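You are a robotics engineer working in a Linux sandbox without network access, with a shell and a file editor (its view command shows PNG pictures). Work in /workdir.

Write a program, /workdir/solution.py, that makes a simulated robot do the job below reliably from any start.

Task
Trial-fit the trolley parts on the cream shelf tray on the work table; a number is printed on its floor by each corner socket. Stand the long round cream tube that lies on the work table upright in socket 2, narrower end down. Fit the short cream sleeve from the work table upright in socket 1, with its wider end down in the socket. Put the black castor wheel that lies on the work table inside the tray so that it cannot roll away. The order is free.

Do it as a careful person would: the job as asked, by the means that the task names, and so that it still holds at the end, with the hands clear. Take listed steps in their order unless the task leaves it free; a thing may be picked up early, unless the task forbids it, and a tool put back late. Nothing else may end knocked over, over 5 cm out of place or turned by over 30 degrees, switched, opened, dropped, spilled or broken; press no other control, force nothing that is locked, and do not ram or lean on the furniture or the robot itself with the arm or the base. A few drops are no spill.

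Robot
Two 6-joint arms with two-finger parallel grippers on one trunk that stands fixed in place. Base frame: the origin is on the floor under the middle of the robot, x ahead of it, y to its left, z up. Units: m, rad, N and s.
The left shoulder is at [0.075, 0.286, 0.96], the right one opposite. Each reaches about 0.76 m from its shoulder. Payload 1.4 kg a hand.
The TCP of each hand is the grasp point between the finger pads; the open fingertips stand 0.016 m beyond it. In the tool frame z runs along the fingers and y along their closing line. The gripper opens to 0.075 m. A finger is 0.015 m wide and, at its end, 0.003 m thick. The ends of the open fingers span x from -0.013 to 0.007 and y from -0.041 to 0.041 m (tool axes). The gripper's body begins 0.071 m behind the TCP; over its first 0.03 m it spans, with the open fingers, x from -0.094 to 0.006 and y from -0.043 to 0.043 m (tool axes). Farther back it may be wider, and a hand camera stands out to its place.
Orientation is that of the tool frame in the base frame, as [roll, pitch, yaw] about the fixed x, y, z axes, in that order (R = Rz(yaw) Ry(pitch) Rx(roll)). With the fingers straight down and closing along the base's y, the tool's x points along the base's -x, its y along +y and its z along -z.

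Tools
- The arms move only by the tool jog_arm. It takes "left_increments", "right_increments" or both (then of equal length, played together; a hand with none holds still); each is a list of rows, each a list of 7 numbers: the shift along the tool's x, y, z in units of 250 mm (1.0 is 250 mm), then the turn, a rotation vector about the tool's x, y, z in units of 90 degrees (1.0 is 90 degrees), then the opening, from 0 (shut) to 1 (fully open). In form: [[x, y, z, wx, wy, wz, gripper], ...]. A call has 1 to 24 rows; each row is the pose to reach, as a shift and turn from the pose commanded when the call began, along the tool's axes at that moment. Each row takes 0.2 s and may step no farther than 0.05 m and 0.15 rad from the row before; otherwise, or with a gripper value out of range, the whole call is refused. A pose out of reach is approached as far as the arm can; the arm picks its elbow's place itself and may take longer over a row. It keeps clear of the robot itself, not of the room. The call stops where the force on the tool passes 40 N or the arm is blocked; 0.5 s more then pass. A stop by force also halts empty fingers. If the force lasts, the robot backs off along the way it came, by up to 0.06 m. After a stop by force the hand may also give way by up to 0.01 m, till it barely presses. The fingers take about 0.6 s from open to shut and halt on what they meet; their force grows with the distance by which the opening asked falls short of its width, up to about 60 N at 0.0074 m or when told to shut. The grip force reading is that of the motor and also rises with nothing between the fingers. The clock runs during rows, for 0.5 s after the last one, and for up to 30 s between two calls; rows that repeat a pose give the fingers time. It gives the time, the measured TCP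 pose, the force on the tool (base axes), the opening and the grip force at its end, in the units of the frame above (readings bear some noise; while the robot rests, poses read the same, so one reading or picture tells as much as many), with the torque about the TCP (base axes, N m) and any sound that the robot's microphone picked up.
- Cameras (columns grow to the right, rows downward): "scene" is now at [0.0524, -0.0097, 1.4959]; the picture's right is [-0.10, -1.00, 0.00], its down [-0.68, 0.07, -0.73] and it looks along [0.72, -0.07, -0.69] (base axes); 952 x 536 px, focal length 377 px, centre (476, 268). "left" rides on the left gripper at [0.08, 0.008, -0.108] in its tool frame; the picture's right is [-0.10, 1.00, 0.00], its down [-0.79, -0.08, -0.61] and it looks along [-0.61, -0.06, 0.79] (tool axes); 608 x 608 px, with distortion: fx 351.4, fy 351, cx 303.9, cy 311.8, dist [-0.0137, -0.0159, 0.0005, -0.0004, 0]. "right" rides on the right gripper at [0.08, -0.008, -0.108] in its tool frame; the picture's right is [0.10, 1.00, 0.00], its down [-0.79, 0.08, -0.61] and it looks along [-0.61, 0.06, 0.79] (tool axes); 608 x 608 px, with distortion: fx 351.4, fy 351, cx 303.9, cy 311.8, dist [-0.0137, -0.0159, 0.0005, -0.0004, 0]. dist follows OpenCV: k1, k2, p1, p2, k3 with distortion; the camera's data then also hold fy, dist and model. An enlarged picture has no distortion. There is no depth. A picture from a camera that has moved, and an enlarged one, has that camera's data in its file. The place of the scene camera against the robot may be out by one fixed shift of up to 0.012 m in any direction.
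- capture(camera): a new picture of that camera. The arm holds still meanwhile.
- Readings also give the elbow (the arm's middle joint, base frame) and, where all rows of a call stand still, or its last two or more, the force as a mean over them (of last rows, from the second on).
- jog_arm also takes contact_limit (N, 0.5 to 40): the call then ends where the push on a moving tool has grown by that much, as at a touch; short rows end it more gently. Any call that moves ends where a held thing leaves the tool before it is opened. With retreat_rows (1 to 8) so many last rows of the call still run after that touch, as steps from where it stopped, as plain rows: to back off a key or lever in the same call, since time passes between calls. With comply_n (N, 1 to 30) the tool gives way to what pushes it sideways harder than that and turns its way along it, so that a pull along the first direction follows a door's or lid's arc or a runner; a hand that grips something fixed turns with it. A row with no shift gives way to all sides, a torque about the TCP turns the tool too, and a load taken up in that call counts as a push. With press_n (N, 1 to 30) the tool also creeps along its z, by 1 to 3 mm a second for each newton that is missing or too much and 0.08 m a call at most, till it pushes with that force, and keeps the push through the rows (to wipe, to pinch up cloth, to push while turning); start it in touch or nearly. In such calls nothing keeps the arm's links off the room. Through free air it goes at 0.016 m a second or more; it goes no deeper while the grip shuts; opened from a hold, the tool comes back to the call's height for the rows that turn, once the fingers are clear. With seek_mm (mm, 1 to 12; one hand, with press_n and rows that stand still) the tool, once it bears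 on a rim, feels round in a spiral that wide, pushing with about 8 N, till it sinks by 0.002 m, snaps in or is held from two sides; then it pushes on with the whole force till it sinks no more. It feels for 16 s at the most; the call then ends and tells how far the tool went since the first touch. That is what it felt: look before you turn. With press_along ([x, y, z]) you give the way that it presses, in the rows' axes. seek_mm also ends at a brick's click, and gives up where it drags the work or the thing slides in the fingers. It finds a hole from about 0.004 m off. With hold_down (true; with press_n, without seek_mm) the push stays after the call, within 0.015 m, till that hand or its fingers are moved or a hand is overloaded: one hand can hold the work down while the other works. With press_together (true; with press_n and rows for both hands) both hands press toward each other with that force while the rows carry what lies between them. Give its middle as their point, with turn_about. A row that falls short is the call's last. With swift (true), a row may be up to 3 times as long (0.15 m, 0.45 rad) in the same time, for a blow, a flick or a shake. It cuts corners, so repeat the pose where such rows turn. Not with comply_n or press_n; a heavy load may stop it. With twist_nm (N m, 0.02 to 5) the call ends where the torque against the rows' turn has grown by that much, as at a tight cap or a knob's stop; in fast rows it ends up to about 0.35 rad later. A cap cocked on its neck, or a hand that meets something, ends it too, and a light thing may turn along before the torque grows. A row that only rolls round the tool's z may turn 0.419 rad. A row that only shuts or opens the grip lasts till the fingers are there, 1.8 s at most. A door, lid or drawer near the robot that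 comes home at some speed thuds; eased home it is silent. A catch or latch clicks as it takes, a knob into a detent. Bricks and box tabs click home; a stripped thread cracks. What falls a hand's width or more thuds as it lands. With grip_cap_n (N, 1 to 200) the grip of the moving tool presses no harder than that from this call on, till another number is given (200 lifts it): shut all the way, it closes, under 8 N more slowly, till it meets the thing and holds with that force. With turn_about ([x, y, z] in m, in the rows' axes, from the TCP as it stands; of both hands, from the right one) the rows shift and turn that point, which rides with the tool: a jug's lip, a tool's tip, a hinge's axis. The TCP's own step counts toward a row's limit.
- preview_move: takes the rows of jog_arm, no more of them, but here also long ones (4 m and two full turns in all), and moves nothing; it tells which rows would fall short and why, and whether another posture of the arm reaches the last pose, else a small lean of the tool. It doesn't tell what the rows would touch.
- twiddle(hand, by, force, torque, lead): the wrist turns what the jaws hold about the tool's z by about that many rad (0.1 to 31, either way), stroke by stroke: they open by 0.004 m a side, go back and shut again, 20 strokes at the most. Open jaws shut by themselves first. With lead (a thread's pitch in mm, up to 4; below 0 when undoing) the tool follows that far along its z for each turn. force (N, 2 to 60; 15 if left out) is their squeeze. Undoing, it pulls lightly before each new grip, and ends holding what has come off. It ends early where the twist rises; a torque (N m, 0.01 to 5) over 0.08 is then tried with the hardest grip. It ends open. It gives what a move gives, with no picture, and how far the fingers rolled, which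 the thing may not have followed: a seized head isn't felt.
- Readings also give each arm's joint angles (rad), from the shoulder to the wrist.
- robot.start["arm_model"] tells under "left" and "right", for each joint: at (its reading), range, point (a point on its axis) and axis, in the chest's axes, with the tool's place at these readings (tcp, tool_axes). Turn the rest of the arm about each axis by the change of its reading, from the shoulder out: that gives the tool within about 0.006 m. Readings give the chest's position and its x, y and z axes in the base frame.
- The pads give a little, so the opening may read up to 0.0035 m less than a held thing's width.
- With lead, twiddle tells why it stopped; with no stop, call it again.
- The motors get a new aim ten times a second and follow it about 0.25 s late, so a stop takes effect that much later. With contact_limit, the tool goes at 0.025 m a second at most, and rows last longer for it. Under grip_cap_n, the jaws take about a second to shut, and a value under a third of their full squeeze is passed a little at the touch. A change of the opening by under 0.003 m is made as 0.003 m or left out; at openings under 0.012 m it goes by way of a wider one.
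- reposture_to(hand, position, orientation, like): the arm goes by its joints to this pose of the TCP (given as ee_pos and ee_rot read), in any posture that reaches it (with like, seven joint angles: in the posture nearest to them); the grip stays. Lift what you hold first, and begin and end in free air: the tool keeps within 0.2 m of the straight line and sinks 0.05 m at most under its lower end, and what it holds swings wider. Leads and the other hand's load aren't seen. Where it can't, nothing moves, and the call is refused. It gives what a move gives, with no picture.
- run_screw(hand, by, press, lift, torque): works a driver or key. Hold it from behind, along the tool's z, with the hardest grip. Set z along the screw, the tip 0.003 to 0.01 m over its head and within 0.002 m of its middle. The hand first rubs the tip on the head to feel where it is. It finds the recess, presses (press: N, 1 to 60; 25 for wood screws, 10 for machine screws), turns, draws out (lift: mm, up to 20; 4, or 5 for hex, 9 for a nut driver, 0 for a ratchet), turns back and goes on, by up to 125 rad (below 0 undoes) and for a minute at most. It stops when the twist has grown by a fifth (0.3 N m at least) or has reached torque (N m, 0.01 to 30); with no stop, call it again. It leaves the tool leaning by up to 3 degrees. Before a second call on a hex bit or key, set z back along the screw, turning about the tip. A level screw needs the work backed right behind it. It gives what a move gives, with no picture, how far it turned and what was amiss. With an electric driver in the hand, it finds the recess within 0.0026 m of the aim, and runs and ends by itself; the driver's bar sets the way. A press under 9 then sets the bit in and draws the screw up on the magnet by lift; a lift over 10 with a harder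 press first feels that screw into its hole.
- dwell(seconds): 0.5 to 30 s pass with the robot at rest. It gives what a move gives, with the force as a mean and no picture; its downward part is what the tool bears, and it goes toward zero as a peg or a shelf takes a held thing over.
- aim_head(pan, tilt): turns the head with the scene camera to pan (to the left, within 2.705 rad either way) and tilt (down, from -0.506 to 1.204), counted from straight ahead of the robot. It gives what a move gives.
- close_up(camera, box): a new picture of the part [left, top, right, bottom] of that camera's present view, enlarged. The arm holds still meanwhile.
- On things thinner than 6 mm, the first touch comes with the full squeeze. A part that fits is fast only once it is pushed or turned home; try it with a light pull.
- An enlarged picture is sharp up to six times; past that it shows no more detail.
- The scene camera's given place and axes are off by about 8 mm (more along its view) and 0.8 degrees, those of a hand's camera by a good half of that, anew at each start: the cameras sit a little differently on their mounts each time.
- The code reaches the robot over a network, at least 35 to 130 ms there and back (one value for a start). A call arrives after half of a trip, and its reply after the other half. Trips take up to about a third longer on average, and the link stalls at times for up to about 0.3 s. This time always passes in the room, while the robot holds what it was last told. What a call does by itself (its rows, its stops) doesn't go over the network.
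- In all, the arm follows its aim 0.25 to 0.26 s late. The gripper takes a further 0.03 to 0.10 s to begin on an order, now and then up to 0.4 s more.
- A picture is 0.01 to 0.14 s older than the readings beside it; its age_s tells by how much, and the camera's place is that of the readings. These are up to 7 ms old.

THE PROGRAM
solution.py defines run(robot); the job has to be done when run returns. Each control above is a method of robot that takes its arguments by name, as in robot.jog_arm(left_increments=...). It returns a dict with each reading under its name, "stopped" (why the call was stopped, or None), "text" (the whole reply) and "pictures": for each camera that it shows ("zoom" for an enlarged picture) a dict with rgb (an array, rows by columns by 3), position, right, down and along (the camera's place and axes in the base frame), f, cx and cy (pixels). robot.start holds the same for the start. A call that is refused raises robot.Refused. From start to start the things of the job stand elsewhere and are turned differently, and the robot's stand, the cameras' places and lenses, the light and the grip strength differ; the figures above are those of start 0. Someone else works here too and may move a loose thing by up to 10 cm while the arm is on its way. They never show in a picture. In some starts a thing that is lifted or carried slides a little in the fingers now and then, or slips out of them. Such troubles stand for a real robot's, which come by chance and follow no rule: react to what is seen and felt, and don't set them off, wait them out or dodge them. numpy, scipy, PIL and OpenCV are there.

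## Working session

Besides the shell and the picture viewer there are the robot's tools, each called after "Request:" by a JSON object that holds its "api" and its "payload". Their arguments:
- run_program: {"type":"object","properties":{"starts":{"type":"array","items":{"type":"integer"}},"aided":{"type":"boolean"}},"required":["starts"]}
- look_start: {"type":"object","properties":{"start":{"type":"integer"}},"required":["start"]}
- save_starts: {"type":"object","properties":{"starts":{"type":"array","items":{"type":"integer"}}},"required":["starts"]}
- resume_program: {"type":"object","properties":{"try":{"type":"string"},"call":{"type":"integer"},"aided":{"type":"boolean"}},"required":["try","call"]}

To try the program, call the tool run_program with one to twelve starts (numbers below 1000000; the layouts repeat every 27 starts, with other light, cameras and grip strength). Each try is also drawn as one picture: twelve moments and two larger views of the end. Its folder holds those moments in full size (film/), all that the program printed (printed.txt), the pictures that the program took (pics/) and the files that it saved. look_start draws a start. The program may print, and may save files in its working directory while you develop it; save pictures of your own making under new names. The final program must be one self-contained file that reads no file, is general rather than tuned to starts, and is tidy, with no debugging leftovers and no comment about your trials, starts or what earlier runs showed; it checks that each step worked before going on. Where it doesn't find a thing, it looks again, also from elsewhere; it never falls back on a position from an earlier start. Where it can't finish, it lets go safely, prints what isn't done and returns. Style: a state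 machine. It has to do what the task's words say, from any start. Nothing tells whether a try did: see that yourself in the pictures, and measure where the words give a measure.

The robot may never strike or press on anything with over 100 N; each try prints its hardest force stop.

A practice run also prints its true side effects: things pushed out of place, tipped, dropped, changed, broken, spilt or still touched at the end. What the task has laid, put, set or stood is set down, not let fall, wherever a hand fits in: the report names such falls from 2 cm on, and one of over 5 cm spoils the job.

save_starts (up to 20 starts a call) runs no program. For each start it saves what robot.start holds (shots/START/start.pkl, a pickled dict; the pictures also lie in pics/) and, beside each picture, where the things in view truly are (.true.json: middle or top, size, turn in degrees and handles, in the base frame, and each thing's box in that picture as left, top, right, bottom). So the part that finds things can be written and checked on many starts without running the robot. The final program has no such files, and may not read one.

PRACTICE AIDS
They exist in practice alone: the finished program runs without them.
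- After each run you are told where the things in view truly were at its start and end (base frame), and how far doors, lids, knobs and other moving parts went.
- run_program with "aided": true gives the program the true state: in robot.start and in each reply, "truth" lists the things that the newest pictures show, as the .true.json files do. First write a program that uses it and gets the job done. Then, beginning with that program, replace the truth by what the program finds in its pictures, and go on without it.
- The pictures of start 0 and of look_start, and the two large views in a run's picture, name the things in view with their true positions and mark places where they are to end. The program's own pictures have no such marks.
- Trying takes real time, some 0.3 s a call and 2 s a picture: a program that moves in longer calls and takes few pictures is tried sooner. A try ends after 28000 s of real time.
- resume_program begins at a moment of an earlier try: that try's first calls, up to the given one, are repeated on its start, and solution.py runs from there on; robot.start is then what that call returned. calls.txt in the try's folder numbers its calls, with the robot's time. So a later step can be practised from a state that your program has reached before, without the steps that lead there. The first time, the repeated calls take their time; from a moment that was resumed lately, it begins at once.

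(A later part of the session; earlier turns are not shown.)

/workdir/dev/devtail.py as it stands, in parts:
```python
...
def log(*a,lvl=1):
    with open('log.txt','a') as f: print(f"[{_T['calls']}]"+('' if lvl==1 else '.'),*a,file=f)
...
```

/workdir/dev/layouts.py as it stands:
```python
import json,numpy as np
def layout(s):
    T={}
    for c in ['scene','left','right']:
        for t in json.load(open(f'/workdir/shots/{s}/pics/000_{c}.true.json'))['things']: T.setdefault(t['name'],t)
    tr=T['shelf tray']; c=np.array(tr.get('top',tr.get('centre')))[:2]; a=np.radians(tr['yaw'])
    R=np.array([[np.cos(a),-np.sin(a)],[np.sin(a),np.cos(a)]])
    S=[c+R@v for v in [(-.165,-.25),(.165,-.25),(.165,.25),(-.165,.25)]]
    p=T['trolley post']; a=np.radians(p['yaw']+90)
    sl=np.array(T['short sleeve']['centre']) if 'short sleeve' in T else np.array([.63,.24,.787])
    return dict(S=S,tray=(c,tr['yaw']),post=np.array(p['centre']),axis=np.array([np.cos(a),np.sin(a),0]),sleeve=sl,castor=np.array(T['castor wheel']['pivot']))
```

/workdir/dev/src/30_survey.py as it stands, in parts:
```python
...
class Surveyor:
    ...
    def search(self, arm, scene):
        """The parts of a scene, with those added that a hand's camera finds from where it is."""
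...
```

```bash
cd /workdir; cat dev/src/70_job.py; cat dev/devtail.py; cat dev/build.sh
```

```text
# ---------------------------------------------------------------- the job

ORDER = (CASTOR, SLEEVE, POST)
HEAD_POSES = ((0.0, 0.92), (0.45, 1.05), (-0.45, 1.05), (0.0, 1.15))
SWINGS = (1.8, 0.9, 0.0)  # an arm rests at the first, and its camera searches from all
HOVER = 0.009  # a tube is lined up at this height over its socket
ENTRY_SHORT, ENTRY_LEANS = 0.002, (0.06, 0.04, 0.02, 0.0)
PUSHES = (22, 25, 28, 30)
MAX_ROUNDS = 36


class State(Enum):
    SURVEY = auto()
    SEARCH = auto()
    CHOOSE = auto()
    SLIDE_TRAY = auto()
    PICK = auto()
    CARRY_TO_SOCKET = auto()
    LINE_UP = auto()
    ENTER = auto()
    PUSH_HOME = auto()
    SET_DOWN = auto()
    RELEASE = auto()
    RECOVER = auto()
    FINISH = auto()
    END = auto()


class Job:
    """The state machine. Each state is a method that returns the next state."""

    def __init__(self, robot):
        self.robot = robot
        self.arms = [Arm(robot, linkage) for linkage in LINKAGES]
        self.surveyor = Surveyor(robot)
        self.arm = self.scene = self.move = self.socket = self.troubled = None
        self.tray_home = None  # where the tray stood before the robot shifted it
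        self.expected = {}  # where each part was last seen or put
        self.placed = set()  # the parts that were set down at their goals or pushed home
        self.failed_grasps = []
        self.attempts = dict.fromkeys(ORDER, 0)
        self.rounds = self.entries = self.slides_back = 0

    def run(self):
        state = State.SURVEY
        while state is not State.END:
            log("==", state.name)  #DBG
            try:
                state = getattr(self, state.name.lower())()
            except (Trouble, self.robot.Refused) as trouble:
                print(f"{state.name.lower()}: {trouble}")
                log("TROUBLE", trouble)  #DBG
                self.troubled = state
                self.rounds += 1
                state = State.RECOVER if self.rounds < MAX_ROUNDS + 6 or self.arm.held else State.FINISH

    def obstacles(self, shape=None):
        if not self.scene:
            return [Body(Tray(), np.array([0.6, 0.0, RIM]), np.eye(3))]
        return [self.scene.tray] + [body for key, body in self.expected.items() if key is not shape]

    def is_at_goal(self, shape):
        part = self.scene.parts.get(shape)
        if not part:
            return False
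        if shape is CASTOR:
            return Tray().outline(self.scene.tray.local(part.origin)) < -0.02 and part.origin[2] < FLOOR + 0.04
        off = part.origin - self.scene.socket(SOCKET_NUMBER[shape]).origin
        return norm(off[:2]) < 0.012 and off[2] < -0.006 and part.lean < 0.2

    def is_done(self, shape):
        return shape in self.placed and self.is_at_goal(shape)

    def swing(self, arm, swing):
        self.arm, perch = arm, arm.linkage.perch(swing)
        if norm(arm.reading.origin - perch.origin) > 0.05:
            arm.travel(perch, self.obstacles())

    def survey(self):
        """Swing the arms aside and find everything, from further head poses if need be."""
        self.rounds += 1
        for arm in self.arms:
            self.swing(arm, SWINGS[0])
        last = self.scene and replace(self.scene, parts=self.expected)
        found, scene = {}, None
        for pan, tilt in HEAD_POSES:
            scene = self.surveyor.survey(pan, tilt, last) or scene
            found = {**scene.parts, **found} if scene else found
            if len(found) == len(ORDER):
                break
        if not scene:
            return State.FINISH
        if not last:
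            self.tray_home = scene.tray
        elif norm(scene.tray.origin - last.tray.origin) > 0.04:
            self.tray_home = self.tray_home.inside(last.tray).carried_by(scene.tray)  # someone else moved it
        self.scene = replace(scene, parts=found)
        self.expected = {**{shape: last.with_tray_at(scene.tray).parts[shape] for shape in self.placed}, **found}
        report(self)  #DBG
        return State.CHOOSE if len(found) == len(ORDER) else State.SEARCH

    def search(self):
        """Look from elsewhere, with the hands' cameras, for what the head didn't find."""
        for arm in self.arms:
            arm.skew = np.eye(3)
        for swing, arm in itertools.product(SWINGS, self.arms):
            if len(self.scene.parts) < len(ORDER):
                with contextlib.suppress(Trouble):
                    self.swing(arm, swing)
                    self.scene.parts = self.surveyor.search(arm, self.scene)
                    self.expected.update(self.scene.parts)
                self.swing(arm, SWINGS[0])
        report(self)  #DBG
        return State.CHOOSE

    def choose(self):
        """Take the next part that can be moved. The tray is slid into reach where need be, and back in the end."""
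        planner = Planner(self.scene, self.failed_grasps)
        waiting = [shape for shape in ORDER if shape in self.scene.parts and not self.is_done(shape)]
        waiting.sort(key=lambda shape: self.attempts[shape] // 6)
        for shape in waiting if self.rounds < MAX_ROUNDS else []:
            if shape is CASTOR or planner.can_fit(shape):
                self.move, state = planner.next_move(shape), State.PICK
            else:
                tubes = [shape] + [other for other in waiting if other not in (shape, CASTOR)]
                self.move, state = planner.slide_into_reach(tubes), State.SLIDE_TRAY
            if self.move:
                self.arm = self.arms[self.move.arm]
                self.attempts[shape] += 1
                log("move", shape.name, state.name, self.arm.name, GRASPS[shape][self.move.grasp].round(2), mm(self.move.target.origin), deg(self.move.part.turn_to(self.move.target)), self.move.fits)  #DBG
                return state
        tray, home = self.scene.tray, self.tray_home
        if self.slides_back < 3 and (norm(tray.origin - home.origin) > 0.03 or norm(tray.turn_to(home)) > 0.2):
            self.slides_back += 1
            targets = [tray.toward(home, share) for share in (1, 0.7, 0.4)]
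            moves = (planner.slide_to(target) for target in targets if planner.can_slide(target, 0.005))
            self.move = next(filter(None, moves), None)
            if self.move:
                self.arm = self.arms[self.move.arm]
                return State.SLIDE_TRAY
        return State.FINISH

    def slide_tray(self):
        """Pinch a wall of the tray squarely and slide it over the table."""
        arm, tray = self.arm, self.scene.tray
        pinch = self.move.hold_at_part.carried_by(tray)
        log("slide", arm.name, mm(self.move.target.origin - tray.origin), deg(tray.turn_to(self.move.target)), "at", mm(pinch.origin))  #DBG
        self.failed_grasps.append(pinch)
        arm.opening, arm.skew = TRAY_GAP, np.eye(3)
        arm.travel(pinch.moved(0.06 * UP), self.obstacles())
        arm.settle(pinch.moved(0.035 * UP))
        outward = unit(pinch.rotation[:, 1] * FLAT)
        outward *= np.sign(outward @ (pinch.origin - tray.origin))
        wall = arm.sight_wall(Body(Wall(), pinch.origin, np.column_stack([UP, outward, np.cross(UP, outward)])))
        log("  wall", wall and (round(wall.quality, 2), mm(wall.origin - pinch.origin)), "skew", deg(turn_vector(arm.skew)))  #DBG
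        if not wall:
            raise Trouble("the tray's wall isn't where it was seen")
        pinch = pinch.moved((wall.origin - pinch.origin) @ outward * outward)
        arm.settle(pinch)
        arm.set_opening(0.0)
        log("  pinched", arm.width, mm(arm.tool.origin - pinch.origin))  #DBG
        if not 0.01 < arm.width < 0.026:
            raise Trouble("the fingers missed the tray's wall")
        goal = arm.tool.inside(tray).carried_by(self.move.target)
        self.scene = self.scene.with_tray_at(self.move.target)
        self.expected.update(self.scene.parts)
        arm.settle(goal, 0.004, 0.005)
        log("  left", mm(goal.origin - arm.tool.origin), deg(arm.tool.turn_to(goal)), arm.readings[arm.name + "_contact_force"])  #DBG
        if norm(goal.origin - arm.tool.origin) < 0.015:
            self.failed_grasps.pop()
        arm.set_opening(TRAY_GAP)
        arm.shift(0.06 * UP)
        return State.SURVEY

    def approach(self, grasp):
        """Close in on the part under the hand's camera. Returns how far it lies from where the survey had it."""
        arm, shape, tray = self.arm, self.move.part.shape, self.scene.tray
        surveyed, error, reach = self.scene.parts[shape], np.zeros(3), 0.04
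        arm.travel(grasp.moved(-APPROACH * grasp.axis), self.obstacles())
        for standoff in (APPROACH, 0.035, 0.0):
            within = 0.003 + 0.1 * standoff
            for attempt in range(3):
                if standoff < APPROACH or attempt:
                    arm.settle(grasp.moved(error - standoff * grasp.axis), within)
                part = arm.sight(arm.look(), surveyed.moved(error), reach, [tray.moved(error)])
                if not part or norm(part.origin - surveyed.origin) > 0.05:
                    raise Trouble(f"the {shape.name} isn't where it was seen")
                shift = part.origin - surveyed.origin - error
                if shape is POST and part.support.get(POST_SHOULDER, 0) < 0.4:
                    shift -= (shift @ surveyed.axis) * surveyed.axis  # its plain sides tell nothing about this
                error, reach = error + shift, 0.015
                off = norm(grasp.origin + error - standoff * grasp.axis - arm.tool.origin)
                log("  off", standoff, mm(grasp.moved(error - standoff * grasp.axis).inside(arm.tool).origin), deg(arm.tool.turn_to(grasp)))  #DBG
                if off < within * (1 + attempt / 2):
                    break
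        if off > 0.008:
            raise Trouble(f"the hand doesn't get to the {shape.name}")
        return error

    def pick(self):
        """Grip the part and lift it, unless it stands in its socket and only needs the push."""
        arm, shape = self.arm, self.move.part.shape
        arm.opening = grasp_gap(shape)
        grasp = self.move.hold_at_part.carried_by(self.move.part)
        self.placed.discard(shape)
        self.failed_grasps.append(grasp)
        balls = hand_balls(arm.opening)
        lowest = (grasp.world(balls[:, :3])[:, 2] - balls[:, 3]).min()
        error = self.approach(grasp.moved(max(ground_under(self.scene.tray, grasp.origin) + 0.004 - lowest, 0) * UP))
        before = self.move.part.moved(error).inside(arm.tool)
        arm.set_opening(0.0)
        if not 2 * shape.radius - 0.011 < arm.width < 2 * shape.radius + 0.007:
            raise Trouble(f"the fingers missed the {shape.name}")
        arm.held = before.moved(-before.world(self.move.hold_at_part.origin)[1] * np.eye(3)[1])
        arm.height_error = error[2]
        self.expected.pop(shape)
        if shape is not CASTOR and self.is_at_goal(shape):
            self.socket = self.scene.socket(SOCKET_NUMBER[shape]).moved(error)
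            return State.PUSH_HOME
        arm.lift()
        self.failed_grasps.pop()
        if shape is not CASTOR:
            arm.check_held(arm.look())
        return State.CARRY_TO_SOCKET if self.move.fits else State.SET_DOWN

    def over_socket(self, height, back=0.0):
        tool = self.arm.pose_for(seated(self.arm.held.shape, self.socket, -height), self.move.hold_at_target)
        return tool.moved(-back * unit(tool.axis * FLAT))

    def foot_from_socket(self):
        return self.arm.held.carried_by(self.arm.tool).origin - self.socket.origin

    def is_in_socket(self):
        foot = self.foot_from_socket()
        return foot[2] < -0.005 and norm(foot[:2]) < 0.015

    def outward(self):
        return unit((self.socket.origin - self.arm.linkage.base) * FLAT)

    def entry_pose(self, height):
        """The tube leans away from the shoulder with its foot a little short, since a push slides the foot outward."""
        outward, foot = self.outward(), self.socket.origin + height * UP
        tools = [self.over_socket(height).moved(-ENTRY_SHORT * outward, turn_by(lean * np.cross(UP, outward)), foot)
                 for lean in ENTRY_LEANS]
        return next((tool for tool in tools if self.arm.slack(tool.moved(RUN_UPS[1] * UP)) > LEAST_SLACK), tools[-1])

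    def measure(self, reach):
        """See the tube and its socket in one picture."""
        arm, view = self.arm, self.arm.look()
        shape = arm.held.shape
        close = arm.look_closely(view, self.socket.origin + HOVER / 2 * UP) if reach < 0.02 else None
        if not arm.check_held(view, [self.socket], close):
            raise Trouble(f"the {shape.name} can't be made out in the fingers")
        socket = arm.sight(view, self.socket, reach, close=close)
        if not socket or norm(socket.origin - self.scene.socket(SOCKET_NUMBER[shape]).origin) > 0.05:
            raise Trouble("the socket isn't where it was seen")
        self.socket = socket
        log("  miss rtz", mm(np.array([self.outward(), np.cross(UP, self.outward()), UP]) @ self.foot_from_socket()), deg(np.cross(UP, arm.held.carried_by(arm.tool).axis)), "skew", deg(turn_vector(arm.skew)), arm.readings[arm.name + "_contact_force"])  #DBG

    def carry_to_socket(self):
        """Bring the tube upright before its socket and find that with the hand's camera."""
        arm, shape = self.arm, self.arm.held.shape
        self.socket, self.entries = self.scene.socket(SOCKET_NUMBER[shape]), 0
        self.check_hold()
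        spots = [self.over_socket(height, back) for height in (0.032, 0.042) for back in (0, 0.025, 0.05)]
        log("  spots", [(round(arm.share_in_view(self.socket, tool)), round(1000 * arm.slack(tool.moved(0.018 * UP)))) for tool in spots])  #DBG
        spot = max(spots, key=lambda tool: (min(arm.slack(tool.moved(0.018 * UP)), LEAST_SLACK),
                                            arm.share_in_view(self.socket, tool)))
        arm.travel(spot.moved(0.018 * UP), self.obstacles(shape))
        arm.settle(spot, 0.006)
        self.measure(0.04)
        return State.LINE_UP

    def check_hold(self):
        """The tube may have slid in the fingers, so that the hand couldn't take it all the way in."""
        arm, shape = self.arm, self.arm.held.shape
        socket = self.scene.socket(SOCKET_NUMBER[shape])
        tool = arm.pose_for(seated(shape, socket), self.move.hold_at_target)
        room = hand_room(tool.origin, tool.rotation, arm.width, self.obstacles(shape))
        log("  hold", mm([arm.slack(tool), room]), mm(tool.origin - socket.origin))  #DBG
        if arm.slack(tool) < 0.008 or room < -0.003 or tool.origin[2] > RIM + 0.06:
            raise Trouble(f"the {shape.name} doesn't sit right in the fingers")

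    def line_up(self):
        """Come down over the socket again and again, until the tube ends up where it is meant to."""
        for attempt in range(8):
            self.arm.come_down(self.entry_pose(HOVER if attempt else 2 * HOVER))
            self.measure(0.012)
            miss = self.foot_from_socket() + ENTRY_SHORT * self.outward()
            along, across = miss @ self.outward(), miss @ np.cross(UP, self.outward())
            if attempt and max(abs(across), abs(along) / 3) < 0.0005 + 0.00015 * attempt and miss[2] > 0.002:
                break
        self.check_hold()
        return State.ENTER

    def enter(self):
        """Lower the tube into the socket and set it upright there; if it stays on the rim, line it up anew."""
        arm = self.arm
        arm.come_down(self.entry_pose(HOVER), HOVER + SNUG_DEPTH + 0.002)
        log("  entered rtz", mm(np.array([self.outward(), np.cross(UP, self.outward()), UP]) @ self.foot_from_socket()), true_depth(arm.held.shape), arm.readings[arm.name + "_contact_force"])  #DBG
        if not self.is_in_socket():
            arm.lower(self.foot_from_socket()[2] + SNUG_DEPTH, 0.005)
            log("  entered rtz", mm(np.array([self.outward(), np.cross(UP, self.outward()), UP]) @ self.foot_from_socket()), true_depth(arm.held.shape), arm.readings[arm.name + "_contact_force"])  #DBG
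        if self.is_in_socket():
            arm.glide(self.over_socket(-SNUG_DEPTH - 0.002), 0.003)
            log("  upright rtz", mm(np.array([self.outward(), np.cross(UP, self.outward()), UP]) @ self.foot_from_socket()), true_depth(arm.held.shape), arm.readings[arm.name + "_contact_force"])  #DBG
            return State.PUSH_HOME
        self.entries += 1
        if self.entries > 5:
            raise Trouble(f"the {arm.held.shape.name} doesn't go into its socket")
        arm.shift(0.03 * UP)
        return State.LINE_UP

    def push_home(self):
        """Push the tube down, harder each time, until it is seen at the bottom of the socket."""
        arm, shape, before = self.arm, self.arm.held.shape, 0.0
        arm.depth_in(self.socket)  #DBG
        for force in PUSHES:
            was = arm.tool  #DBG
            with contextlib.suppress(Blocked):
                arm.press(force)
            log("  pushed", force, mm(arm.tool.origin - was.origin), deg(turn_vector(arm.tool.rotation @ was.rotation.T)), arm.readings[arm.name + "_contact_force"])  #DBG
            depth = arm.depth_in(self.socket) or -self.foot_from_socket()[2] - 0.001
            if depth > SOCKET_DEPTH - 0.0005 or SOCKET_DEPTH - 0.0015 < depth < before + 0.0003:
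                break
            before = depth
        else:
            print(f"The {shape.name} is {depth * 1000:.0f} mm deep in its socket and goes no further.")
        self.placed.add(shape)
        return State.RELEASE

    def set_down(self):
        """Lower the part until the ground has taken it."""
        arm, shape = self.arm, self.arm.held.shape
        target = self.move.target.moved(arm.height_error * UP)
        arm.travel(arm.pose_for(target, self.move.hold_at_target).moved(LIFT * UP), self.obstacles(shape))
        if shape is not CASTOR:
            arm.check_held(arm.look())
        down = arm.pose_for(target, self.move.hold_at_target)
        arm.come_down(down.moved(0.015 * UP))
        log("  above", mm(arm.tool.origin - down.origin), arm.readings[arm.name + "_contact_force"])  #DBG
        lag = arm.lower(arm.tool.origin[2] - down.origin[2] + 0.007, 0.012)
        arm.shift(lag * UP)
        log("  down", mm(arm.tool.origin - down.origin), arm.readings[arm.name + "_contact_force"])  #DBG
        if shape is CASTOR:
            self.placed.add(shape)
        return State.RELEASE

    def release(self):
        arm = self.arm
        shape, arm.held = arm.held.shape, None
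        self.expected[shape] = self.move.target
        arm.look()  #DBG
        log("  release", shape.name, true_of(shape))  #DBG
        arm.set_opening(grasp_gap(shape))
        arm.look()  #DBG
        log("  released", true_of(shape))  #DBG
        arm.shift(-APPROACH * arm.tool.axis)
        return State.SURVEY

    def recover(self):
        """Set down what is still held, or leave it in its socket; else open the hand and take it out of the way."""
        arm = self.arm
        if not arm.held:
            arm.skew = np.eye(3)
            arm.set_opening(max(arm.opening, 0.06))
            if arm.tool.origin[2] < RIM + 0.08:
                ways_out = [arm.tool.moved(0.05 * (UP - share * arm.tool.axis)) for share in (1, 0.5, 0)]
                with contextlib.suppress(Trouble):
                    arm.glide(max(ways_out, key=lambda tool: min(arm.slack(tool), LEAST_SLACK)))
            return State.SURVEY
        if self.troubled in (State.ENTER, State.PUSH_HOME) and self.is_in_socket():
            return State.RELEASE
        if self.troubled in (State.SET_DOWN, State.RECOVER):
            with contextlib.suppress(Blocked, self.robot.Refused):
                arm.lower(arm.tool.origin[2] - TABLE, 0.025)
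            return State.RELEASE
        arm.shift(0.05 * UP)
        aside = Planner(self.scene).put_aside(self.move)
        self.move = aside or replace(self.move, target=self.move.part, hold_at_target=self.move.hold_at_part)
        return State.SET_DOWN

    def finish(self):
        if not self.scene:
            print("Not done: the tray wasn't found.")
            return State.END
        undone = [shape.name for shape in ORDER if not self.is_done(shape)]
        print(f"Not done: {', '.join(undone)}." if undone else "All three parts are in place.")
        return State.END


def run(robot):
    Job(robot).run()


import time as _time, os as _os, traceback as _tb
_T={'truth':{}, 'n':0, 'calls':0,'t':0}
def mm(v): return (np.asarray(v)*1000).round(1).tolist()
def deg(v): return np.degrees(v).round(1).tolist()
def log(*a,lvl=1):
    with open('log.txt','a') as f: print(f"[{_T['calls']}]"+('' if lvl==1 else '.'),*a,file=f)
def true_of(shape):
    t=_T['truth'].get({CASTOR:'castor wheel',SLEEVE:'short sleeve',POST:'trolley post'}[shape],{})
    return t.get('pivot',t.get('centre')),t.get('tilt',t.get('axis'))
def true_depth(shape):
    c,t=true_of(shape)
    return c and (round((RIM-c[2]+(0.17 if shape is POST else 0.0265))*1000,1),t,_T['truth'].get('shelf tray socket number %d'%SOCKET_NUMBER[shape],{}).get('top'))
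def snap(view,bodies,blockers=()):
    im=cv2.resize(view.rgb[...,::-1].astype(np.uint8),None,fx=1.5,fy=1.5,interpolation=cv2.INTER_CUBIC)
    for b in bodies:
        if b:
            for p in visible_edges(view,b,blockers)[1]:
                cv2.circle(im,tuple(int(v) for v in np.round(((p+.5)*1.5-.5)*8)),6,(0,0,255),-1,cv2.LINE_AA,3)
    _os.makedirs('snap',exist_ok=True); _T['n']+=1
    cv2.imwrite(f"snap/{_T['calls']:03d}_{_T['n']%10}.jpg",im)
def report(job):
    sc=job.scene; T=_T['truth']
    log('tray',mm(sc.tray.origin),round(np.degrees(np.arctan2(sc.tray.rotation[1,0],sc.tray.rotation[0,0])),1),round(sc.tray.quality,2),sc.corners,"from home",mm(sc.tray.origin-job.tray_home.origin),deg(job.tray_home.turn_to(sc.tray)[2]),'true',T.get('shelf tray',{}).get('top'))
    for sh,nm in ((CASTOR,'castor wheel'),(SLEEVE,'short sleeve'),(POST,'trolley post')):
        b=sc.parts.get(sh); t=T.get(nm,{})
        if not b: log('  ',nm,'NOT FOUND',t); continue
        c=b.world(sh.spine).mean(0); tc=t.get('pivot',t.get('centre'))
        log('  ',nm,mm(c),'q',round(b.quality,2),'lean',deg(b.lean),'head',deg(b.heading),'err',tc and mm(c-tc),t.get('tilt'),'DONE' if job.is_done(sh) else '', mm(b.origin-sc.socket(SOCKET_NUMBER[sh]).origin) if sh is not CASTOR else '')
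class _R:
    def __init__(s,r): s._r=r; s.start=r.start; s.Refused=r.Refused
    def __getattr__(s,n):
        f=getattr(s._r,n)
        def g(**k):
            r=f(**k); _T['calls']+=1
            for t in r.get('truth',[]) or []: _T['truth'][t['name']]=t
            if r.get('stopped'): log('TEXT',r['stopped'])
            return r
        return g
_run=run
def run(robot):
    try: _run(_R(robot))
    except Exception: print(_tb.format_exc()[-900:])
def _dump(view,close,near,held,truth):
    import pickle
    f=lambda v:dict(rgb=v.rgb.astype(np.uint8),position=v.eye,right=v.axes[0],down=v.axes[1],along=v.axes[2],f=v.focal[0],fy=v.focal[1],cx=v.centre[0]+.5,cy=v.centre[1]+.5,dist=v.dist,gap=v.gap)
    pickle.dump(dict(view=f(view),close=f(close),near=(near.origin,near.rotation,near.shape.corners[0]),held=(held.origin,held.rotation,held.shape.name),truth=truth),open(f"depth_{_T['calls']}.pkl",'wb'))
#!/bin/bash
# build.sh [final]
cd /workdir/dev
if [ "$1" = final ]; then cat src/*.py | grep -v '#DBG' > ../solution.py; else cat src/*.py devtail.py > ../solution.py; fi
python -m py_compile ../solution.py && wc -l ../solution.py
```

```bash
cd /workdir; cat dev/lg.sh; cat dev/t8.py; cat dev/t4.py | head -60; grep -v '^\[[0-9]*\]\.' runs/027_start134/log.txt | cut -c1-200 | sed -n 1,260p | grep -n -i -E 'move|trouble|short|hold|miss rtz|entered|slide|pinched|left |wall|tray' | head -90
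```

```text
#!/bin/bash
# lg.sh RUN PATTERN
grep -v '\]\.' /workdir/runs/$1/log.txt | grep -E "${2:-.}" | cut -c1-${3:-170}
from t4 import *
rng=np.random.default_rng(int(sys.argv[1]))
N=int(sys.argv[2])
def displaced(sc,shape):
    for _ in range(200):
        a=rng.uniform(0,2*np.pi); d=rng.uniform(.06,.10); b=sc.parts[shape]
        c=b.world(shape.spine).mean(0)
        nb=b.moved(d*np.array([np.cos(a),np.sin(a),0]),Rz(np.radians(rng.uniform(-15,15))),c)
        sp=nb.world(shape.spine)
        if min(o.distance(sp).min()-o.shape.bulge*.5 for o in sc.others(shape))-shape.radius<0.012: continue
        if sc.tray.shape.outline(sc.tray.local(sp)).min()<0.02: continue
        P=Planner(sc)
        if sample(P.free,(sp[None,:,:2]-GRID[0,0])/CELL).min()<0.03: continue
        return nb
fails=[];tot={s:0 for s in ORDER}
for s in range(27):
    base=scene_of(s)
    for shape in (POST,SLEEVE,CASTOR):
        for k in range(N):
            nb=displaced(base,shape)
            if nb is None: continue
            sc=replace(base,parts={**base.parts,shape:nb}); tot[shape]+=1
            P=Planner(sc)
            if not np.isfinite(P.starts(shape,P.NEED_AT_WORST).cost).any():
                fails.append((s,shape.name,nb.origin,nb.rotation))
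                print(s,shape.name,nb.world(shape.spine[[0,-1]])[:,:2].round(3).tolist(),flush=True)
print({k.name:v for k,v in tot.items()},len(fails))
pickle.dump(fails,open('/tmp/fails.pkl','wb'))
from dbg import *
from layouts import layout
def scene_of(s):
    L=layout(s); tray=Body(Tray(),np.append(L['tray'][0],RIM),Rz(np.radians(L['tray'][1])))
    h=np.arctan2(L['axis'][1],L['axis'][0]); sl=L['sleeve'] if s not in (0,23) else {0:[.63,.24],23:[.697,.377]}[s]
    parts={POST:Body(POST,L['post']-.17*L['axis'],leaning(h,np.pi/2)),SLEEVE:Body(SLEEVE,np.array([*sl[:2],TABLE]),np.eye(3)),CASTOR:Body(CASTOR,L['castor'],leaning(h+1.17,0.52))}
    # table edge: 0.15 in front of the castor
    n=np.array([np.cos(h+.593),np.sin(h+.593)])
    bare=((GRID-L['castor'][:2])@n>-0.15)&(GRID[...,0]>0.17)
    return Scene(tray,{1:0,2:1,3:2,4:3},parts,bare)
if __name__=='__main__':
  for s in map(int,sys.argv[1:]):
    sc=scene_of(s); home=sc.tray; out=[]; t0=time.time()
    for shape in (CASTOR,SLEEVE,POST):
        P=Planner(sc)
        if shape is not CASTOR and not P.can_fit(shape):
            m=P.slide_into_reach([SLEEVE,POST][shape is POST:])
            if m is None: out.append('NOSHIFT'); continue
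            out.append(f'TRAY{(m.target.origin-m.part.origin)[:2].round(2)}{np.degrees(m.part.turn_to(m.target)[2]):.0f}{"LR"[m.arm]}{m.hold_at_part.carried_by(m.part).origin[:2].round(2)}')
            sc=sc.with_tray_at(m.target)
        for n in range(4):
            m=Planner(sc).next_move(shape)
            if m is None: out.append(shape.name[:2]+' NONE'); break
            G=GRASPS[shape][m.grasp]; a=m.hold_at_part.carried_by(m.part); b=m.hold_at_target.carried_by(m.target); L=LINKAGES[m.arm]
            ob=sc.others(shape); r1=route(L,L.perch(1.8),a.moved(-APPROACH*a.axis),.07,ob+[m.part]); r2=route(L,a.moved(LIFT*UP),b.moved(.05*UP if m.fits else LIFT*UP),.035,ob,m.part.inside(a)); r3=route(L,b.moved(-APPROACH*b.axis),L.perch(1.8),.06,ob+[m.target])
            out.append(f'{shape.name[:2]}:{"LR"[m.arm]}{G[0]*1000:.0f}/{np.degrees(G[2]):.0f}'+('' if m.fits else f'>{m.target.origin[:2].round(2)}{np.degrees(m.target.heading):.0f}{"T" if m.target.origin[2]-rest_height(shape,m.target.lean)>.765 else ""}')+'('+','.join(str(len(r)) if r else 'XXX' for r in (r1,r2,r3))+')')
            sc.parts[shape]=m.target
            if m.fits or (shape is CASTOR and sc.rides(m.target)): break
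    if norm(home.origin-sc.tray.origin)>.03:
        m=Planner(sc).slide_to(home); out.append('BACK'+(f'{"LR"[m.arm]}{m.hold_at_part.carried_by(m.part).origin[:2].round(2)}' if m else 'XXX'))
    print(s,' '.join(out).replace('0.','.'),f'{time.time()-t0:.0f}s',flush=True)
1:[0] calib left ([4.5, -2.4, -0.9], 0.9)
4:[15] tray [506.7, 92.5, 805.0] 79.0 0.84 {1: 0, 2: 1, 3: 2, 4: 3} from home [0.0, 0.0, 0.0] 0.0 true [0.518, 0.098, 0.771]
6:[15]    short sleeve [226.7, 388.9, 786.9] q 0.72 lean 0.4 head 54.7 err [-16.3, -10.1, -0.1] 0  [-493.9, 506.1, -45.1]
9:[15] move castor wheel PICK right [0.   0.   0.26 0.   1.  ] [355.0, 70.0, 792.0] [7.7, -25.3, -33.4] False
28:[55] tray [506.7, 92.5, 805.0] 79.0 0.85 {1: 0, 2: 1, 3: 2, 4: 3} from home [-0.0, 0.0, 0.0] -0.0 true [0.518, 0.098, 0.771]
30:[55]    short sleeve [226.7, 389.0, 786.9] q 0.72 lean 0.3 head 51.0 err [-16.3, -10.0, -0.1] 0  [-493.8, 506.2, -45.1]
33:[55] move short sleeve PICK left [0.05 0.01 0.61 0.   1.  ] [355.0, 210.0, 770.5] [0.2, -0.3, -51.0] False
49:[80]   release short sleeve ([0.362, 0.209, 0.799], 5)
52:[99] tray [507.4, 91.9, 805.0] 78.9 0.85 {1: 0, 2: 1, 3: 2, 4: 3} from home [0.7, -0.5, 0.0] -0.0 true [0.519, 0.097, 0.771]
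54:[99]    short sleeve [348.0, 199.2, 798.1] q 0.62 lean 0.9 head 28.4 err [-13.0, -7.8, 0.1] 0  [-373.5, 316.9, -33.9]
57:[99] move short sleeve PICK right [0.05 0.01 0.94 0.2  1.  ] [721.1, -117.9, 785.0] [0.2, -0.9, -28.4] True
69:[113]   hold [27.5, 20.1] [-2.4, -0.4, 31.2]
72:[117]   sight Tray (0.87, [-10.5, 2.4, -2.5], [0.1, 1.9, -0.1])
73:[117]   miss rtz [-4.8, -0.9, 24.9] [0.8, -2.0, 0.0] skew [-0.3, 2.5, 0.5] [2.6, 1.8, 2.2]
76:[120]   sight Tray (0.87, [-1.6, 0.9, 0.7], [0.1, 0.6, -0.1])
77:[120]   miss rtz [-5.5, -3.1, 0.5] [-0.3, 1.7, 0.0] skew [-0.4, 2.7, 0.6] [9.5, 2.2, -0.3]
79:[123]   sight Tray (0.81, [-0.1, 2.5, -0.5], [-0.1, 0.3, 0.1])
80:[123]   miss rtz [-2.5, -4.0, 6.3] [-0.0, -0.3, 0.0] skew [-0.3, 2.7, 0.5] [8.8, 2.4, -0.9]
82:[126]   sight Tray (0.84, [0.5, 0.7, -0.0], [0.1, 0.3, -0.1])
83:[126]   miss rtz [-1.7, -1.9, 18.1] [0.1, -0.5, 0.0] skew [-0.4, 2.6, 0.5] [3.8, 1.0, -0.1]
85:[129]   sight Tray (0.78, [-1.3, 0.2, 0.6], [0.6, 4.0, -0.7])
86:[129]   miss rtz [-3.8, -0.6, -0.2] [1.1, -2.4, 0.0] skew [-0.7, -1.2, 0.9] [10.8, 3.0, -0.1]
87:[130] SHORT , approached as far as the arm can: row 2 (row 2: the arm is stretched; short by 0.005 m and 0.0 rad)
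89:[132]   sight Tray (0.19, [1.0, 1.3, -2.2], [-1.1, -3.8, 1.5])
90:[132] TROUBLE the socket isn't where it was seen
92:[133] SHORT , approached as far as the arm can: row 2 (row 2: the arm is stretched; short by 0.011 m and 0.0 rad)
93:[133] TROUBLE the right hand fell short of its way
96:[142]   release short sleeve ([0.734, -0.114, 0.814], 0)
99:[157] tray [509.9, 91.9, 805.0] 79.4 0.8 {1: 0, 2: 1, 3: 2, 4: 3} from home [3.3, -0.6, 0.0] 0.4 true [0.521, 0.097, 0.771]
101:[157]    short sleeve [724.7, -115.7, 815.6] q 0.68 lean 0.8 head 20.7 err [-9.3, -1.7, 1.6] 0  [-0.9, 0.4, -16.4]
104:[157] move short sleeve PICK right [0.05 0.01 1.06 1.5  0.  ] [565.0, 0.0, 770.5] [0.1, -0.8, -20.7] False
117:[172]   release short sleeve ([0.733, -0.113, 0.811], 0)
120:[190] tray [509.3, 93.2, 805.0] 79.5 0.79 {1: 0, 2: 1, 3: 2, 4: 3} from home [2.7, 0.7, 0.0] 0.5 true [0.521, 0.099, 0.771]
122:[190]    short sleeve [724.9, -114.6, 811.3] q 0.62 lean 0.5 head -12.8 err [-8.1, -1.6, 0.3] 0 DONE [-0.3, 0.1, -20.7]
125:[190] move long tube SLIDE_TRAY left [0.06 0.   1.15 0.   1.  ] [489.3, 93.2, 805.0] [0.0, -0.0, 8.6] False
126:[190] == SLIDE_TRAY
127:[190] slide left [-20.0, 0.0, 0.0] [0.0, -0.0, 8.6] at [246.2, 91.1, 798.0]
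128:[195]   wall (0.97, [6.8, 0.5, -2.2]) skew [-0.0, -0.0, -2.2]
129:[197]   pinched 0.022 [4.9, -2.2, -1.1]
130:[200]   left [-13.1, 11.1, -1.6] [1.8, 3.8, 1.1] [3.5, -3.1, 2.7]
131:[201] TROUBLE the left hand fell short of its way
134:[215] tray [475.6, 82.7, 805.0] 83.3 0.8 {1: 0, 2: 1, 3: 2, 4: 3} from home [-31.1, -9.8, 0.0] 4.3 true [0.487, 0.089, 0.771]
136:[215]    short sleeve [704.5, -110.4, 811.2] q 0.63 lean 0.4 head -11.4 err [-7.5, -2.4, 0.2] 0 DONE [-0.3, 0.0, -20.8]
139:[215] move long tube PICK left [0.08 0.   2.3  0.5  0.  ] [320.0, 385.0, 777.5] [0.0, -0.2, 93.1] False
149:[230] TEXT stopped in row 8 (left hand): the held thing left the tool; the commanded pose is now the measured one
150:[230] TROUBLE the long tube left the fingers
153:[245] tray [475.6, 82.7, 805.0] 83.3 0.8 {1: 0, 2: 1, 3: 2, 4: 3} from home [-31.1, -9.8, 0.0] 4.3 true [0.487, 0.089, 0.771]
155:[245]    short sleeve [704.3, -110.4, 811.3] q 0.63 lean 0.4 head -9.2 err [-7.7, -2.4, 0.3] 0 DONE [-0.4, 0.1, -20.7]
158:[245] move long tube PICK right [0.06 0.   1.22 0.   1.  ] [250.0, -140.0, 777.5] [-0.3, -0.2, -42.6] False
175:[281] tray [475.6, 82.7, 805.0] 83.3 0.8 {1: 0, 2: 1, 3: 2, 4: 3} from home [-31.1, -9.8, 0.0] 4.3 true [0.487, 0.089, 0.771]
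177:[281]    short sleeve [704.5, -110.4, 811.2] q 0.67 lean 0.4 head -7.2 err [-7.5, -2.4, 0.2] 0 DONE [-0.3, 0.0, -20.8]
180:[281] move long tube PICK left [0.08 0.   2.09 0.5  0.  ] [355.0, 350.0, 777.5] [0.0, -0.1, 165.4] False
197:[323] tray [475.6, 82.7, 805.0] 83.3 0.81 {1: 0, 2: 1, 3: 2, 4: 3} from home [-31.1, -9.8, 0.0] 4.3 true [0.487, 0.089, 0.771]
199:[323]    short sleeve [704.4, -110.4, 811.3] q 0.65 lean 0.4 head -10.1 err [-7.6, -2.4, 0.3] 0 DONE [-0.3, 0.1, -20.7]
202:[323] move long tube PICK left [0.06 0.   1.22 0.   1.  ] [743.2, 217.3, 785.0] [69.6, -69.3, -69.4] True
214:[335]   hold [52.5, 9.0] [-3.1, 1.4, 29.9]
217:[339]   sight Tray (0.83, [-14.3, 6.7, 3.2], [-0.3, 0.7, 0.8])
218:[339]   miss rtz [-53.7, 18.6, 31.7] [-0.6, 0.2, 0.0] skew [-0.1, 2.5, -2.6] [-3.0, 0.3, 0.9]
221:[342]   sight Tray (0.82, [-0.8, 0.0, 0.0], [0.0, -0.2, -0.0])
222:[342]   miss rtz [0.2, -2.1, 23.6] [0.6, 2.9, -0.0] skew [-0.1, 2.9, -2.6] [-0.6, -0.3, 0.9]
224:[345]   sight Tray (0.79, [-0.0, 0.6, 0.6], [0.1, 0.0, -0.2])
225:[345]   miss rtz [-0.3, -1.6, 9.4] [0.3, 2.6, -0.0] skew [-0.1, 2.9, -2.5] [-0.4, 1.0, 0.9]
227:[348]   sight Tray (0.8, [0.2, 0.7, 0.4], [0.0, 0.1, -0.0])
228:[348]   miss rtz [-2.2, -1.9, 10.6] [0.3, 3.3, -0.0] skew [-0.1, 2.9, -2.6] [-0.1, -0.8, 1.5]
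230:[351]   sight Tray (0.79, [0.1, 1.0, 0.3], [0.0, 0.1, -0.0])
231:[351]   miss rtz [-2.6, -1.7, 7.4] [0.4, 3.7, -0.0] skew [-0.1, 2.9, -2.6] [0.6, 0.4, 1.7]
233:[354]   sight Tray (0.81, [-0.1, 0.2, 0.5], [0.0, 0.1, -0.1])
234:[354]   miss rtz [-1.3, -1.1, 9.3] [0.7, 3.1, -0.0] skew [-0.1, 2.9, -2.6] [-1.4, -0.7, 1.8]
235:[354]   hold [52.4, 9.2] [-3.2, 1.8, 30.0]
237:[355]   entered rtz [-0.8, 0.2, -16.1] (15.0, 3, [0.756, 0.219, 0.785]) [-1.0, -0.7, 2.7]
247:[375] tray [477.4, 83.6, 805.0] 83.1 0.73 {1: 0, 2: 1, 3: 2, 4: 3} from home [-29.3, -8.9, 0.0] 4.2 true [0.489, 0.089, 0.771]
249:[375]    short sleeve [705.8, -110.1, 811.3] q 0.65 lean 0.5 head -13.9 err [-8.2, -2.1, 0.3] 0 DONE [-0.4, 0.1, -20.7]
252:[375] == SLIDE_TRAY
253:[375] slide right [29.3, 8.9, 0.0] [-0.0, 0.0, -4.2] at [357.4, -76.5, 798.0]
254:[381]   wall (0.98, [0.7, 13.2, -0.9]) skew [-0.0, -0.0, -0.2]
255:[383]   pinched 0.0163 [0.9, 1.7, 1.6]
256:[384]   left [2.8, -2.0, -0.1] [-0.8, -0.2, -1.8] [-5.2, -4.7, 1.6]
258:[396] tray [497.9, 99.6, 805.0] 81.4 0.72 {1: 0, 2: 1, 3: 2, 4: 3} from home [-8.8, 7.1, 0.0] 2.4 true [0.509, 0.105, 0.771]
260:[396]    short sleeve [720.3, -101.1, 811.2] q 0.63 lean 0.5 head -7.6 err [-7.7, -2.1, 0.2] 0 DONE [-0.2, 0.0, -20.8]
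```

```bash
cd /workdir; awk -F'[][]' '$2>=113 && $2<=143' runs/027_start134/log.txt | cut -c1-170; echo; awk -F'[][]' '$2>=190 && $2<=203' runs/027_start134/log.txt | cut -c1-170; sed -n '193,203p' runs/027_start134/calls.txt | cut -c1-300
```

```text
[113]   held (0.82, [39.0, -0.6, 33.3], [0.0, 0.6, 0.0]) 0.0253
[113] == CARRY_TO_SOCKET
[113]   hold [27.5, 20.1] [-2.4, -0.4, 31.2]
[113]   spots [(156, 16), (146, 40), (131, 65), (154, 14), (155, 38), (151, 62)]
[114].    jog 24 [298.0, -203.2, 8.7] miss [-0.5, 6.5, 19.8] [-3.8, -1.1, -0.3]
[115].    jog 10 [70.7, -127.3, 0.2] miss [0.5, 5.9, 19.4] [-10.2, -2.3, -0.7]
[116].    jog 5 [-0.5, -5.9, -37.4] miss [-0.2, 1.3, 3.0] [2.6, 1.8, 2.2]
[117]   held (0.84, [39.0, -0.5, 33.3], [-0.0, -0.1, -0.0]) 0.0253
[117]   sight Tray (0.87, [-10.5, 2.4, -2.5], [0.1, 1.9, -0.1])
[117]   miss rtz [-4.8, -0.9, 24.9] [0.8, -2.0, 0.0] skew [-0.3, 2.5, 0.5] [2.6, 1.8, 2.2]
[117] == LINE_UP
[118].    jog 8 [4.2, 2.3, -6.8] miss [-1.0, -2.4, -16.4] [9.5, 2.2, -0.3]
[120]   held (0.85, [38.7, -0.4, 33.6], [-0.2, 0.1, 0.2]) 0.0253
[120]   sight Tray (0.87, [-1.6, 0.9, 0.7], [0.1, 0.6, -0.1])
[120]   miss rtz [-5.5, -3.1, 0.5] [-0.3, 1.7, 0.0] skew [-0.4, 2.7, 0.6] [9.5, 2.2, -0.3]
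[121].    jog 9 [1.1, 3.6, 8.4] miss [0.2, -1.5, -2.2] [8.8, 2.4, -0.9]
[123]   held (0.86, [39.0, -0.4, 33.2], [-0.2, -0.2, 0.3]) 0.0253
[123]   sight Tray (0.81, [-0.1, 2.5, -0.5], [-0.1, 0.3, 0.1])
[123]   miss rtz [-2.5, -4.0, 6.3] [-0.0, -0.3, 0.0] skew [-0.3, 2.7, 0.5] [8.8, 2.4, -0.9]
[124].    jog 8 [-0.3, 4.0, 2.7] miss [0.2, -1.2, 8.6] [3.8, 1.0, -0.1]
[126]   held (0.86, [38.9, -0.4, 33.4], [0.0, 0.6, -0.0]) 0.0253
[126]   sight Tray (0.84, [0.5, 0.7, -0.0], [0.1, 0.3, -0.1])
[126]   miss rtz [-1.7, -1.9, 18.1] [0.1, -0.5, 0.0] skew [-0.4, 2.6, 0.5] [3.8, 1.0, -0.1]
[127].    jog 7 [-0.3, 1.8, -9.1] miss [-0.2, -0.6, -8.4] [10.8, 3.0, -0.1]
[129]   held (0.83, [39.2, -0.5, 33.0], [-0.0, 0.7, 0.0]) 0.0253
[129]   sight Tray (0.78, [-1.3, 0.2, 0.6], [0.6, 4.0, -0.7])
[129]   miss rtz [-3.8, -0.6, -0.2] [1.1, -2.4, 0.0] skew [-0.7, -1.2, 0.9] [10.8, 3.0, -0.1]
[130].    jog 9 [3.7, 2.1, 9.4] miss [-0.4, -0.4, 19.4] [-6.2, -2.2, 0.0]
[130] SHORT , approached as far as the arm can: row 2 (row 2: the arm is stretched; short by 0.005 m and 0.0 rad)
[132]   held (0.82, [39.0, -0.3, 33.2], [-0.1, -0.2, 0.1]) 0.0253
[132]   sight Tray (0.19, [1.0, 1.3, -2.2], [-1.1, -3.8, 1.5])
[132] TROUBLE the socket isn't where it was seen
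[132] == RECOVER
[133].    jog 6 [0.0, 0.0, 50.0] miss [-3.3, -0.8, -50.2] [0.2, -0.6, 0.3]
[133] SHORT , approached as far as the arm can: row 2 (row 2: the arm is stretched; short by 0.011 m and 0.0 rad)
[133] TROUBLE the right hand fell short of its way
[133] == RECOVER
[134].    jog 4 [0.0, 0.0, -8.0] miss [-2.0, -0.5, -9.7] [-3.6, -0.9, -1.4]
[134].    lower [136.6, 17.7, 0.0]
[135].    jog 4 [0.0, 0.0, -8.0] miss [0.9, 0.0, 1.6] [7.7, 2.9, -1.4]
[135].    lower [136.6, 24.1, 1.6]
[136].    jog 4 [0.0, 0.0, -8.0] miss [0.0, 0.5, 4.2] [-3.6, -1.6, -0.6]
[136].    lower [136.6, 27.9, 5.8]
[137].    jog 4 [0.0, 0.0, -8.0] miss [3.6, 0.8, 4.2] [8.5, 1.7, -0.2]
[137].    lower [136.6, 31.7, 10.0]
[138].    jog 4 [0.0, 0.0, -8.0] miss [-0.2, 0.1, -0.9] [8.8, 1.7, -0.8]
[138].    lower [136.6, 40.6, 9.1]
[139].    jog 4 [0.0, 0.0, -8.0] miss [1.5, 0.3, 3.6] [12.4, 3.4, 1.6]
[139].    lower [136.6, 45.0, 12.7]
[140].    jog 4 [0.0, 0.0, -8.0] miss [0.3, 0.2, 6.5] [9.4, 2.3, 1.8]
[140].    lower [136.6, 46.5, 19.2]
[141].    jog 4 [0.0, 0.0, -8.0] miss [1.3, 0.4, 7.0] [7.8, 2.1, 2.2]
[141].    lower [136.6, 47.5, 26.2]
[141] == RELEASE
[142]   release short sleeve ([0.734, -0.114, 0.814], 0)
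[143].    jog 1 [0.0, 0.0, 0.0] miss [0.4, -1.4, 0.7] [-0.1, 0.2, 0.3]

[190].    cand short sleeve [(0.29, np.True_), (0.2, np.True_)]
[190] tray [509.3, 93.2, 805.0] 79.5 0.79 {1: 0, 2: 1, 3: 2, 4: 3} from home [2.7, 0.7, 0.0] 0.5 true [0.521, 0.099, 0.771]
[190]    castor wheel [359.6, 61.2, 794.4] q 0.75 lean 4.3 head -129.0 err [-10.4, -6.8, 2.4] None DONE 
[190]    short sleeve [724.9, -114.6, 811.3] q 0.62 lean 0.5 head -12.8 err [-8.1, -1.6, 0.3] 0 DONE [-0.3, 0.1, -20.7]
[190]    trolley post [446.9, -277.3, 776.7] q 0.81 lean 90.2 head -33.1 err [-5.1, -6.3, -0.3] 90  [-480.8, -394.4, -27.8]
[190] == CHOOSE
[190] move long tube SLIDE_TRAY left [0.06 0.   1.15 0.   1.  ] [489.3, 93.2, 805.0] [0.0, -0.0, 8.6] False
[190] == SLIDE_TRAY
[190] slide left [-20.0, 0.0, 0.0] [0.0, -0.0, 8.6] at [246.2, 91.1, 798.0]
[191].    jog 24 [226.5, -40.8, -54.9] miss [-1.3, 3.7, 4.8] [-0.6, 0.4, 0.9]
[192].    jog 24 [98.0, -227.8, -59.2] miss [2.6, 4.5, 3.2] [-0.5, 1.1, 2.0]
[193].    jog 19 [-87.9, -176.0, -46.0] miss [5.4, 3.9, 2.8] [0.9, 0.1, 1.2]
[194].    jog 4 [-5.4, -3.9, -27.8] miss [0.7, -0.6, 0.1] [-0.4, 0.9, 1.5]
[195]   wall (0.97, [6.8, 0.5, -2.2]) skew [-0.0, -0.0, -2.2]
[196].    jog 4 [5.8, -0.6, -35.1] miss [-1.6, -1.1, 0.2] [0.0, -1.0, 1.4]
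[197].    jog 1 [0.0, 0.0, 0.0] miss [6.5, -1.1, -1.3] [-1.5, 1.6, 2.4]
[197]   pinched 0.022 [4.9, -2.2, -1.1]
[198].    jog 10 [-16.4, -37.6, 0.0] miss [18.6, -6.9, 2.0] [-1.5, 3.3, 2.3]
[199].    jog 5 [-18.6, 6.9, -2.0] miss [16.7, -10.3, 1.7] [1.1, 1.8, 1.4]
[200].    jog 5 [-16.7, 10.3, -1.7] miss [13.1, -11.1, 1.6] [3.5, -3.1, 2.7]
[200]   left [-13.1, 11.1, -1.6] [1.8, 3.8, 1.1] [3.5, -3.1, 2.7]
[201].    jog 1 [0.0, 0.0, 0.0] miss [-45.7, 20.3, 3.2] [-0.3, 0.6, 2.9]
[201] TROUBLE the left hand fell short of its way
[201] == RECOVER
[202].    jog 1 [0.0, 0.0, 0.0] miss [0.0, 0.0, -0.1] [0.7, 0.1, 2.1]
[203].    jog 10 [15.3, -1.4, 97.6] miss [-7.3, 8.1, -9.7] [-3.4, 3.2, -2.4]
[203] == SURVEY
193 322.3 s jog_arm
194 323.9 s jog_arm
195 324.0 s capture
196 325.5 s jog_arm
197 326.7 s jog_arm
198 329.3 s jog_arm
199 330.9 s jog_arm
200 332.6 s jog_arm
201 333.7 s jog_arm
202 334.6 s jog_arm
203 337.2 s jog_arm
```

```bash
cd /workdir; cat > dev/t14.py <<'E'
import glob,re,sys
rows=[]
for f in sorted(glob.glob('/workdir/runs/0[12]*/log.txt')):
    run=f.split('/')[-2]
    if int(run[:3])<int(sys.argv[1]): continue
    cur=None; mv=''
    for l in open(f):
        if ' move ' in l: mv=re.search(r'move (\w+) \w+ \w+ (\w+) \[(.*?)\]',l); mv=mv and (mv[1],mv[2][0],mv[3].split()[2])
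        if '== CARRY_TO_SOCKET' in l: cur=dict(run=run,mv=mv,z=[],t=[],slack=None,ent=[]); rows.append(cur)
        if cur is None: continue
        m=re.search(r'hold \[(.*?),',l)
        if m and cur['slack'] is None: cur['slack']=float(m[1])
        m=re.search(r'miss rtz \[(.*?)\]',l)
        if m: v=eval('['+m[1]+']'); cur['z'].append(round(v[2])); cur['t'].append(v[1])
        m=re.search(r'entered rtz \[(.*?)\]',l)
        if m: cur['ent'].append(round(eval('['+m[1]+']')[2]))
        if 'SHORT' in l: cur['ent'].append('S')
        if '== SURVEY' in l: cur=None
for r in sorted(rows,key=lambda r:r['slack'] or 0):
    if (r['slack'] or 0)<float(sys.argv[2]): print(r['run'],r['mv'],r['slack'],r['z'][1:],r['ent'])
print(len(rows))
E
python dev/t14.py 18 45
```

```text
023_start24 ('short', 'l', '0.94') 11.5 [0, 6, 6, 9, 0, 25, 10, 3, 5, 27] [-1, -1, -16]
023_start7 ('short', 'r', '0.94') 20.5 [6, 15] [-10]
022_start10 ('short', 'l', '0.94') 20.7 [18, 12, 3, 8, 12, 9, 3, 14] [-15]
023_start10 ('short', 'l', '0.94') 22.4 [20, 3] [-14]
022_start18 ('long', 'l', '1.22') 23.5 [15, 10, 1, 10, 7] [-8]
021_start9 None 23.9 [16, 11, 9] [-16]
022_start13 ('short', 'r', '0.94') 24.9 [37, 9, 7, 6, 7, 13, 4, 16, 16, 13] [0, -1, -16]
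021_start13 None 26.6 [20, 5, 12, 1, 10, 14, 21, 10, 9, 3] [-1, -1, -14]
027_start134 ('short', 'r', '0.94') 27.5 [0, 6, 18, 0] ['S', 'S']
027_start110 ('short', 'l', '0.79') 27.7 [14, 12] [-16]
027_start124 ('long', 'l', '1.22') 27.8 [19, 10, 7] [-15, 'S']
019_start2 None 28.9 [0, 11, 11, 21, 16, 17, 20, 11, 12, 19, 21, 22, 10, 18, 23, 14, 9, 22, 18] []
021_start9 None 30.7 [16, 10, 5] [-15]
025_start51 ('long', 'l', '1.22') 31.7 [19, 8] [-15]
021_start2 None 32.3 [17, 8] [-10]
025_start51 ('short', 'l', '0.94') 32.8 [7, 16, 11] [-16]
020_start29 None 33.3 [16, 54, 54, 52, 53, 51, 11, 13, 15, 7, 11, 46, 47, 43, 35, 32, 0, 9, 15, 16, 5, 52, 50, 33, 54, 4, 15, 1, 7, 15, 57, 53, 47, 47, 47, 1, 8, 5, 14, 8, 1, 32, 41] []
024_start80 ('short', 'r', '0.94') 33.3 [1, 6, 10, 12, 19, 0, 22, -2, 14] [-2, -4, 'S', -5, -14]
022_start16 ('short', 'r', '0.94') 37.7 [17, 11, 7] [-15]
023_start24 ('long', 'l', '1.22') 39.0 [23, 8, 8] [-15]
024_start35 ('long', 'r', '1.22') 39.6 [16, 11, 12, 7] [-15]
019_start2 None 39.9 [9, 11, 9] []
027_start110 ('long', 'r', '1.22') 41.5 [18, 10, 7, 9, 11, 8] [-14]
025_start63 ('short', 'l', '0.94') 42.3 [19, 9, 0, 11] [-12]
025_start80 ('short', 'r', '0.94') 42.4 [17, 11, 9] [-16, 'S']
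020_start29 None 42.5 [15, 12, 10, 8, 6] []
024_start71 ('short', 'l', '0.94') 42.7 [17, 8, 10, 9, 0, 7, 20, 17, 12, 6, 1, 8, 21, 17] [0, -1, 0, -1, -17]
024_start63 ('short', 'l', '0.94') 43.2 [18, 9] [-17]
019_start2 None 43.4 [8, 7, 9] []
027_start126 ('short', 'r', '0.94') 44.6 [16, 9, 8] [-13]
024_start35 ('short', 'l', '0.79') 44.7 [16, 11, 10, 7, 3, 7, 17, 10, 14, 9] [-1, -1, -12]
79
```

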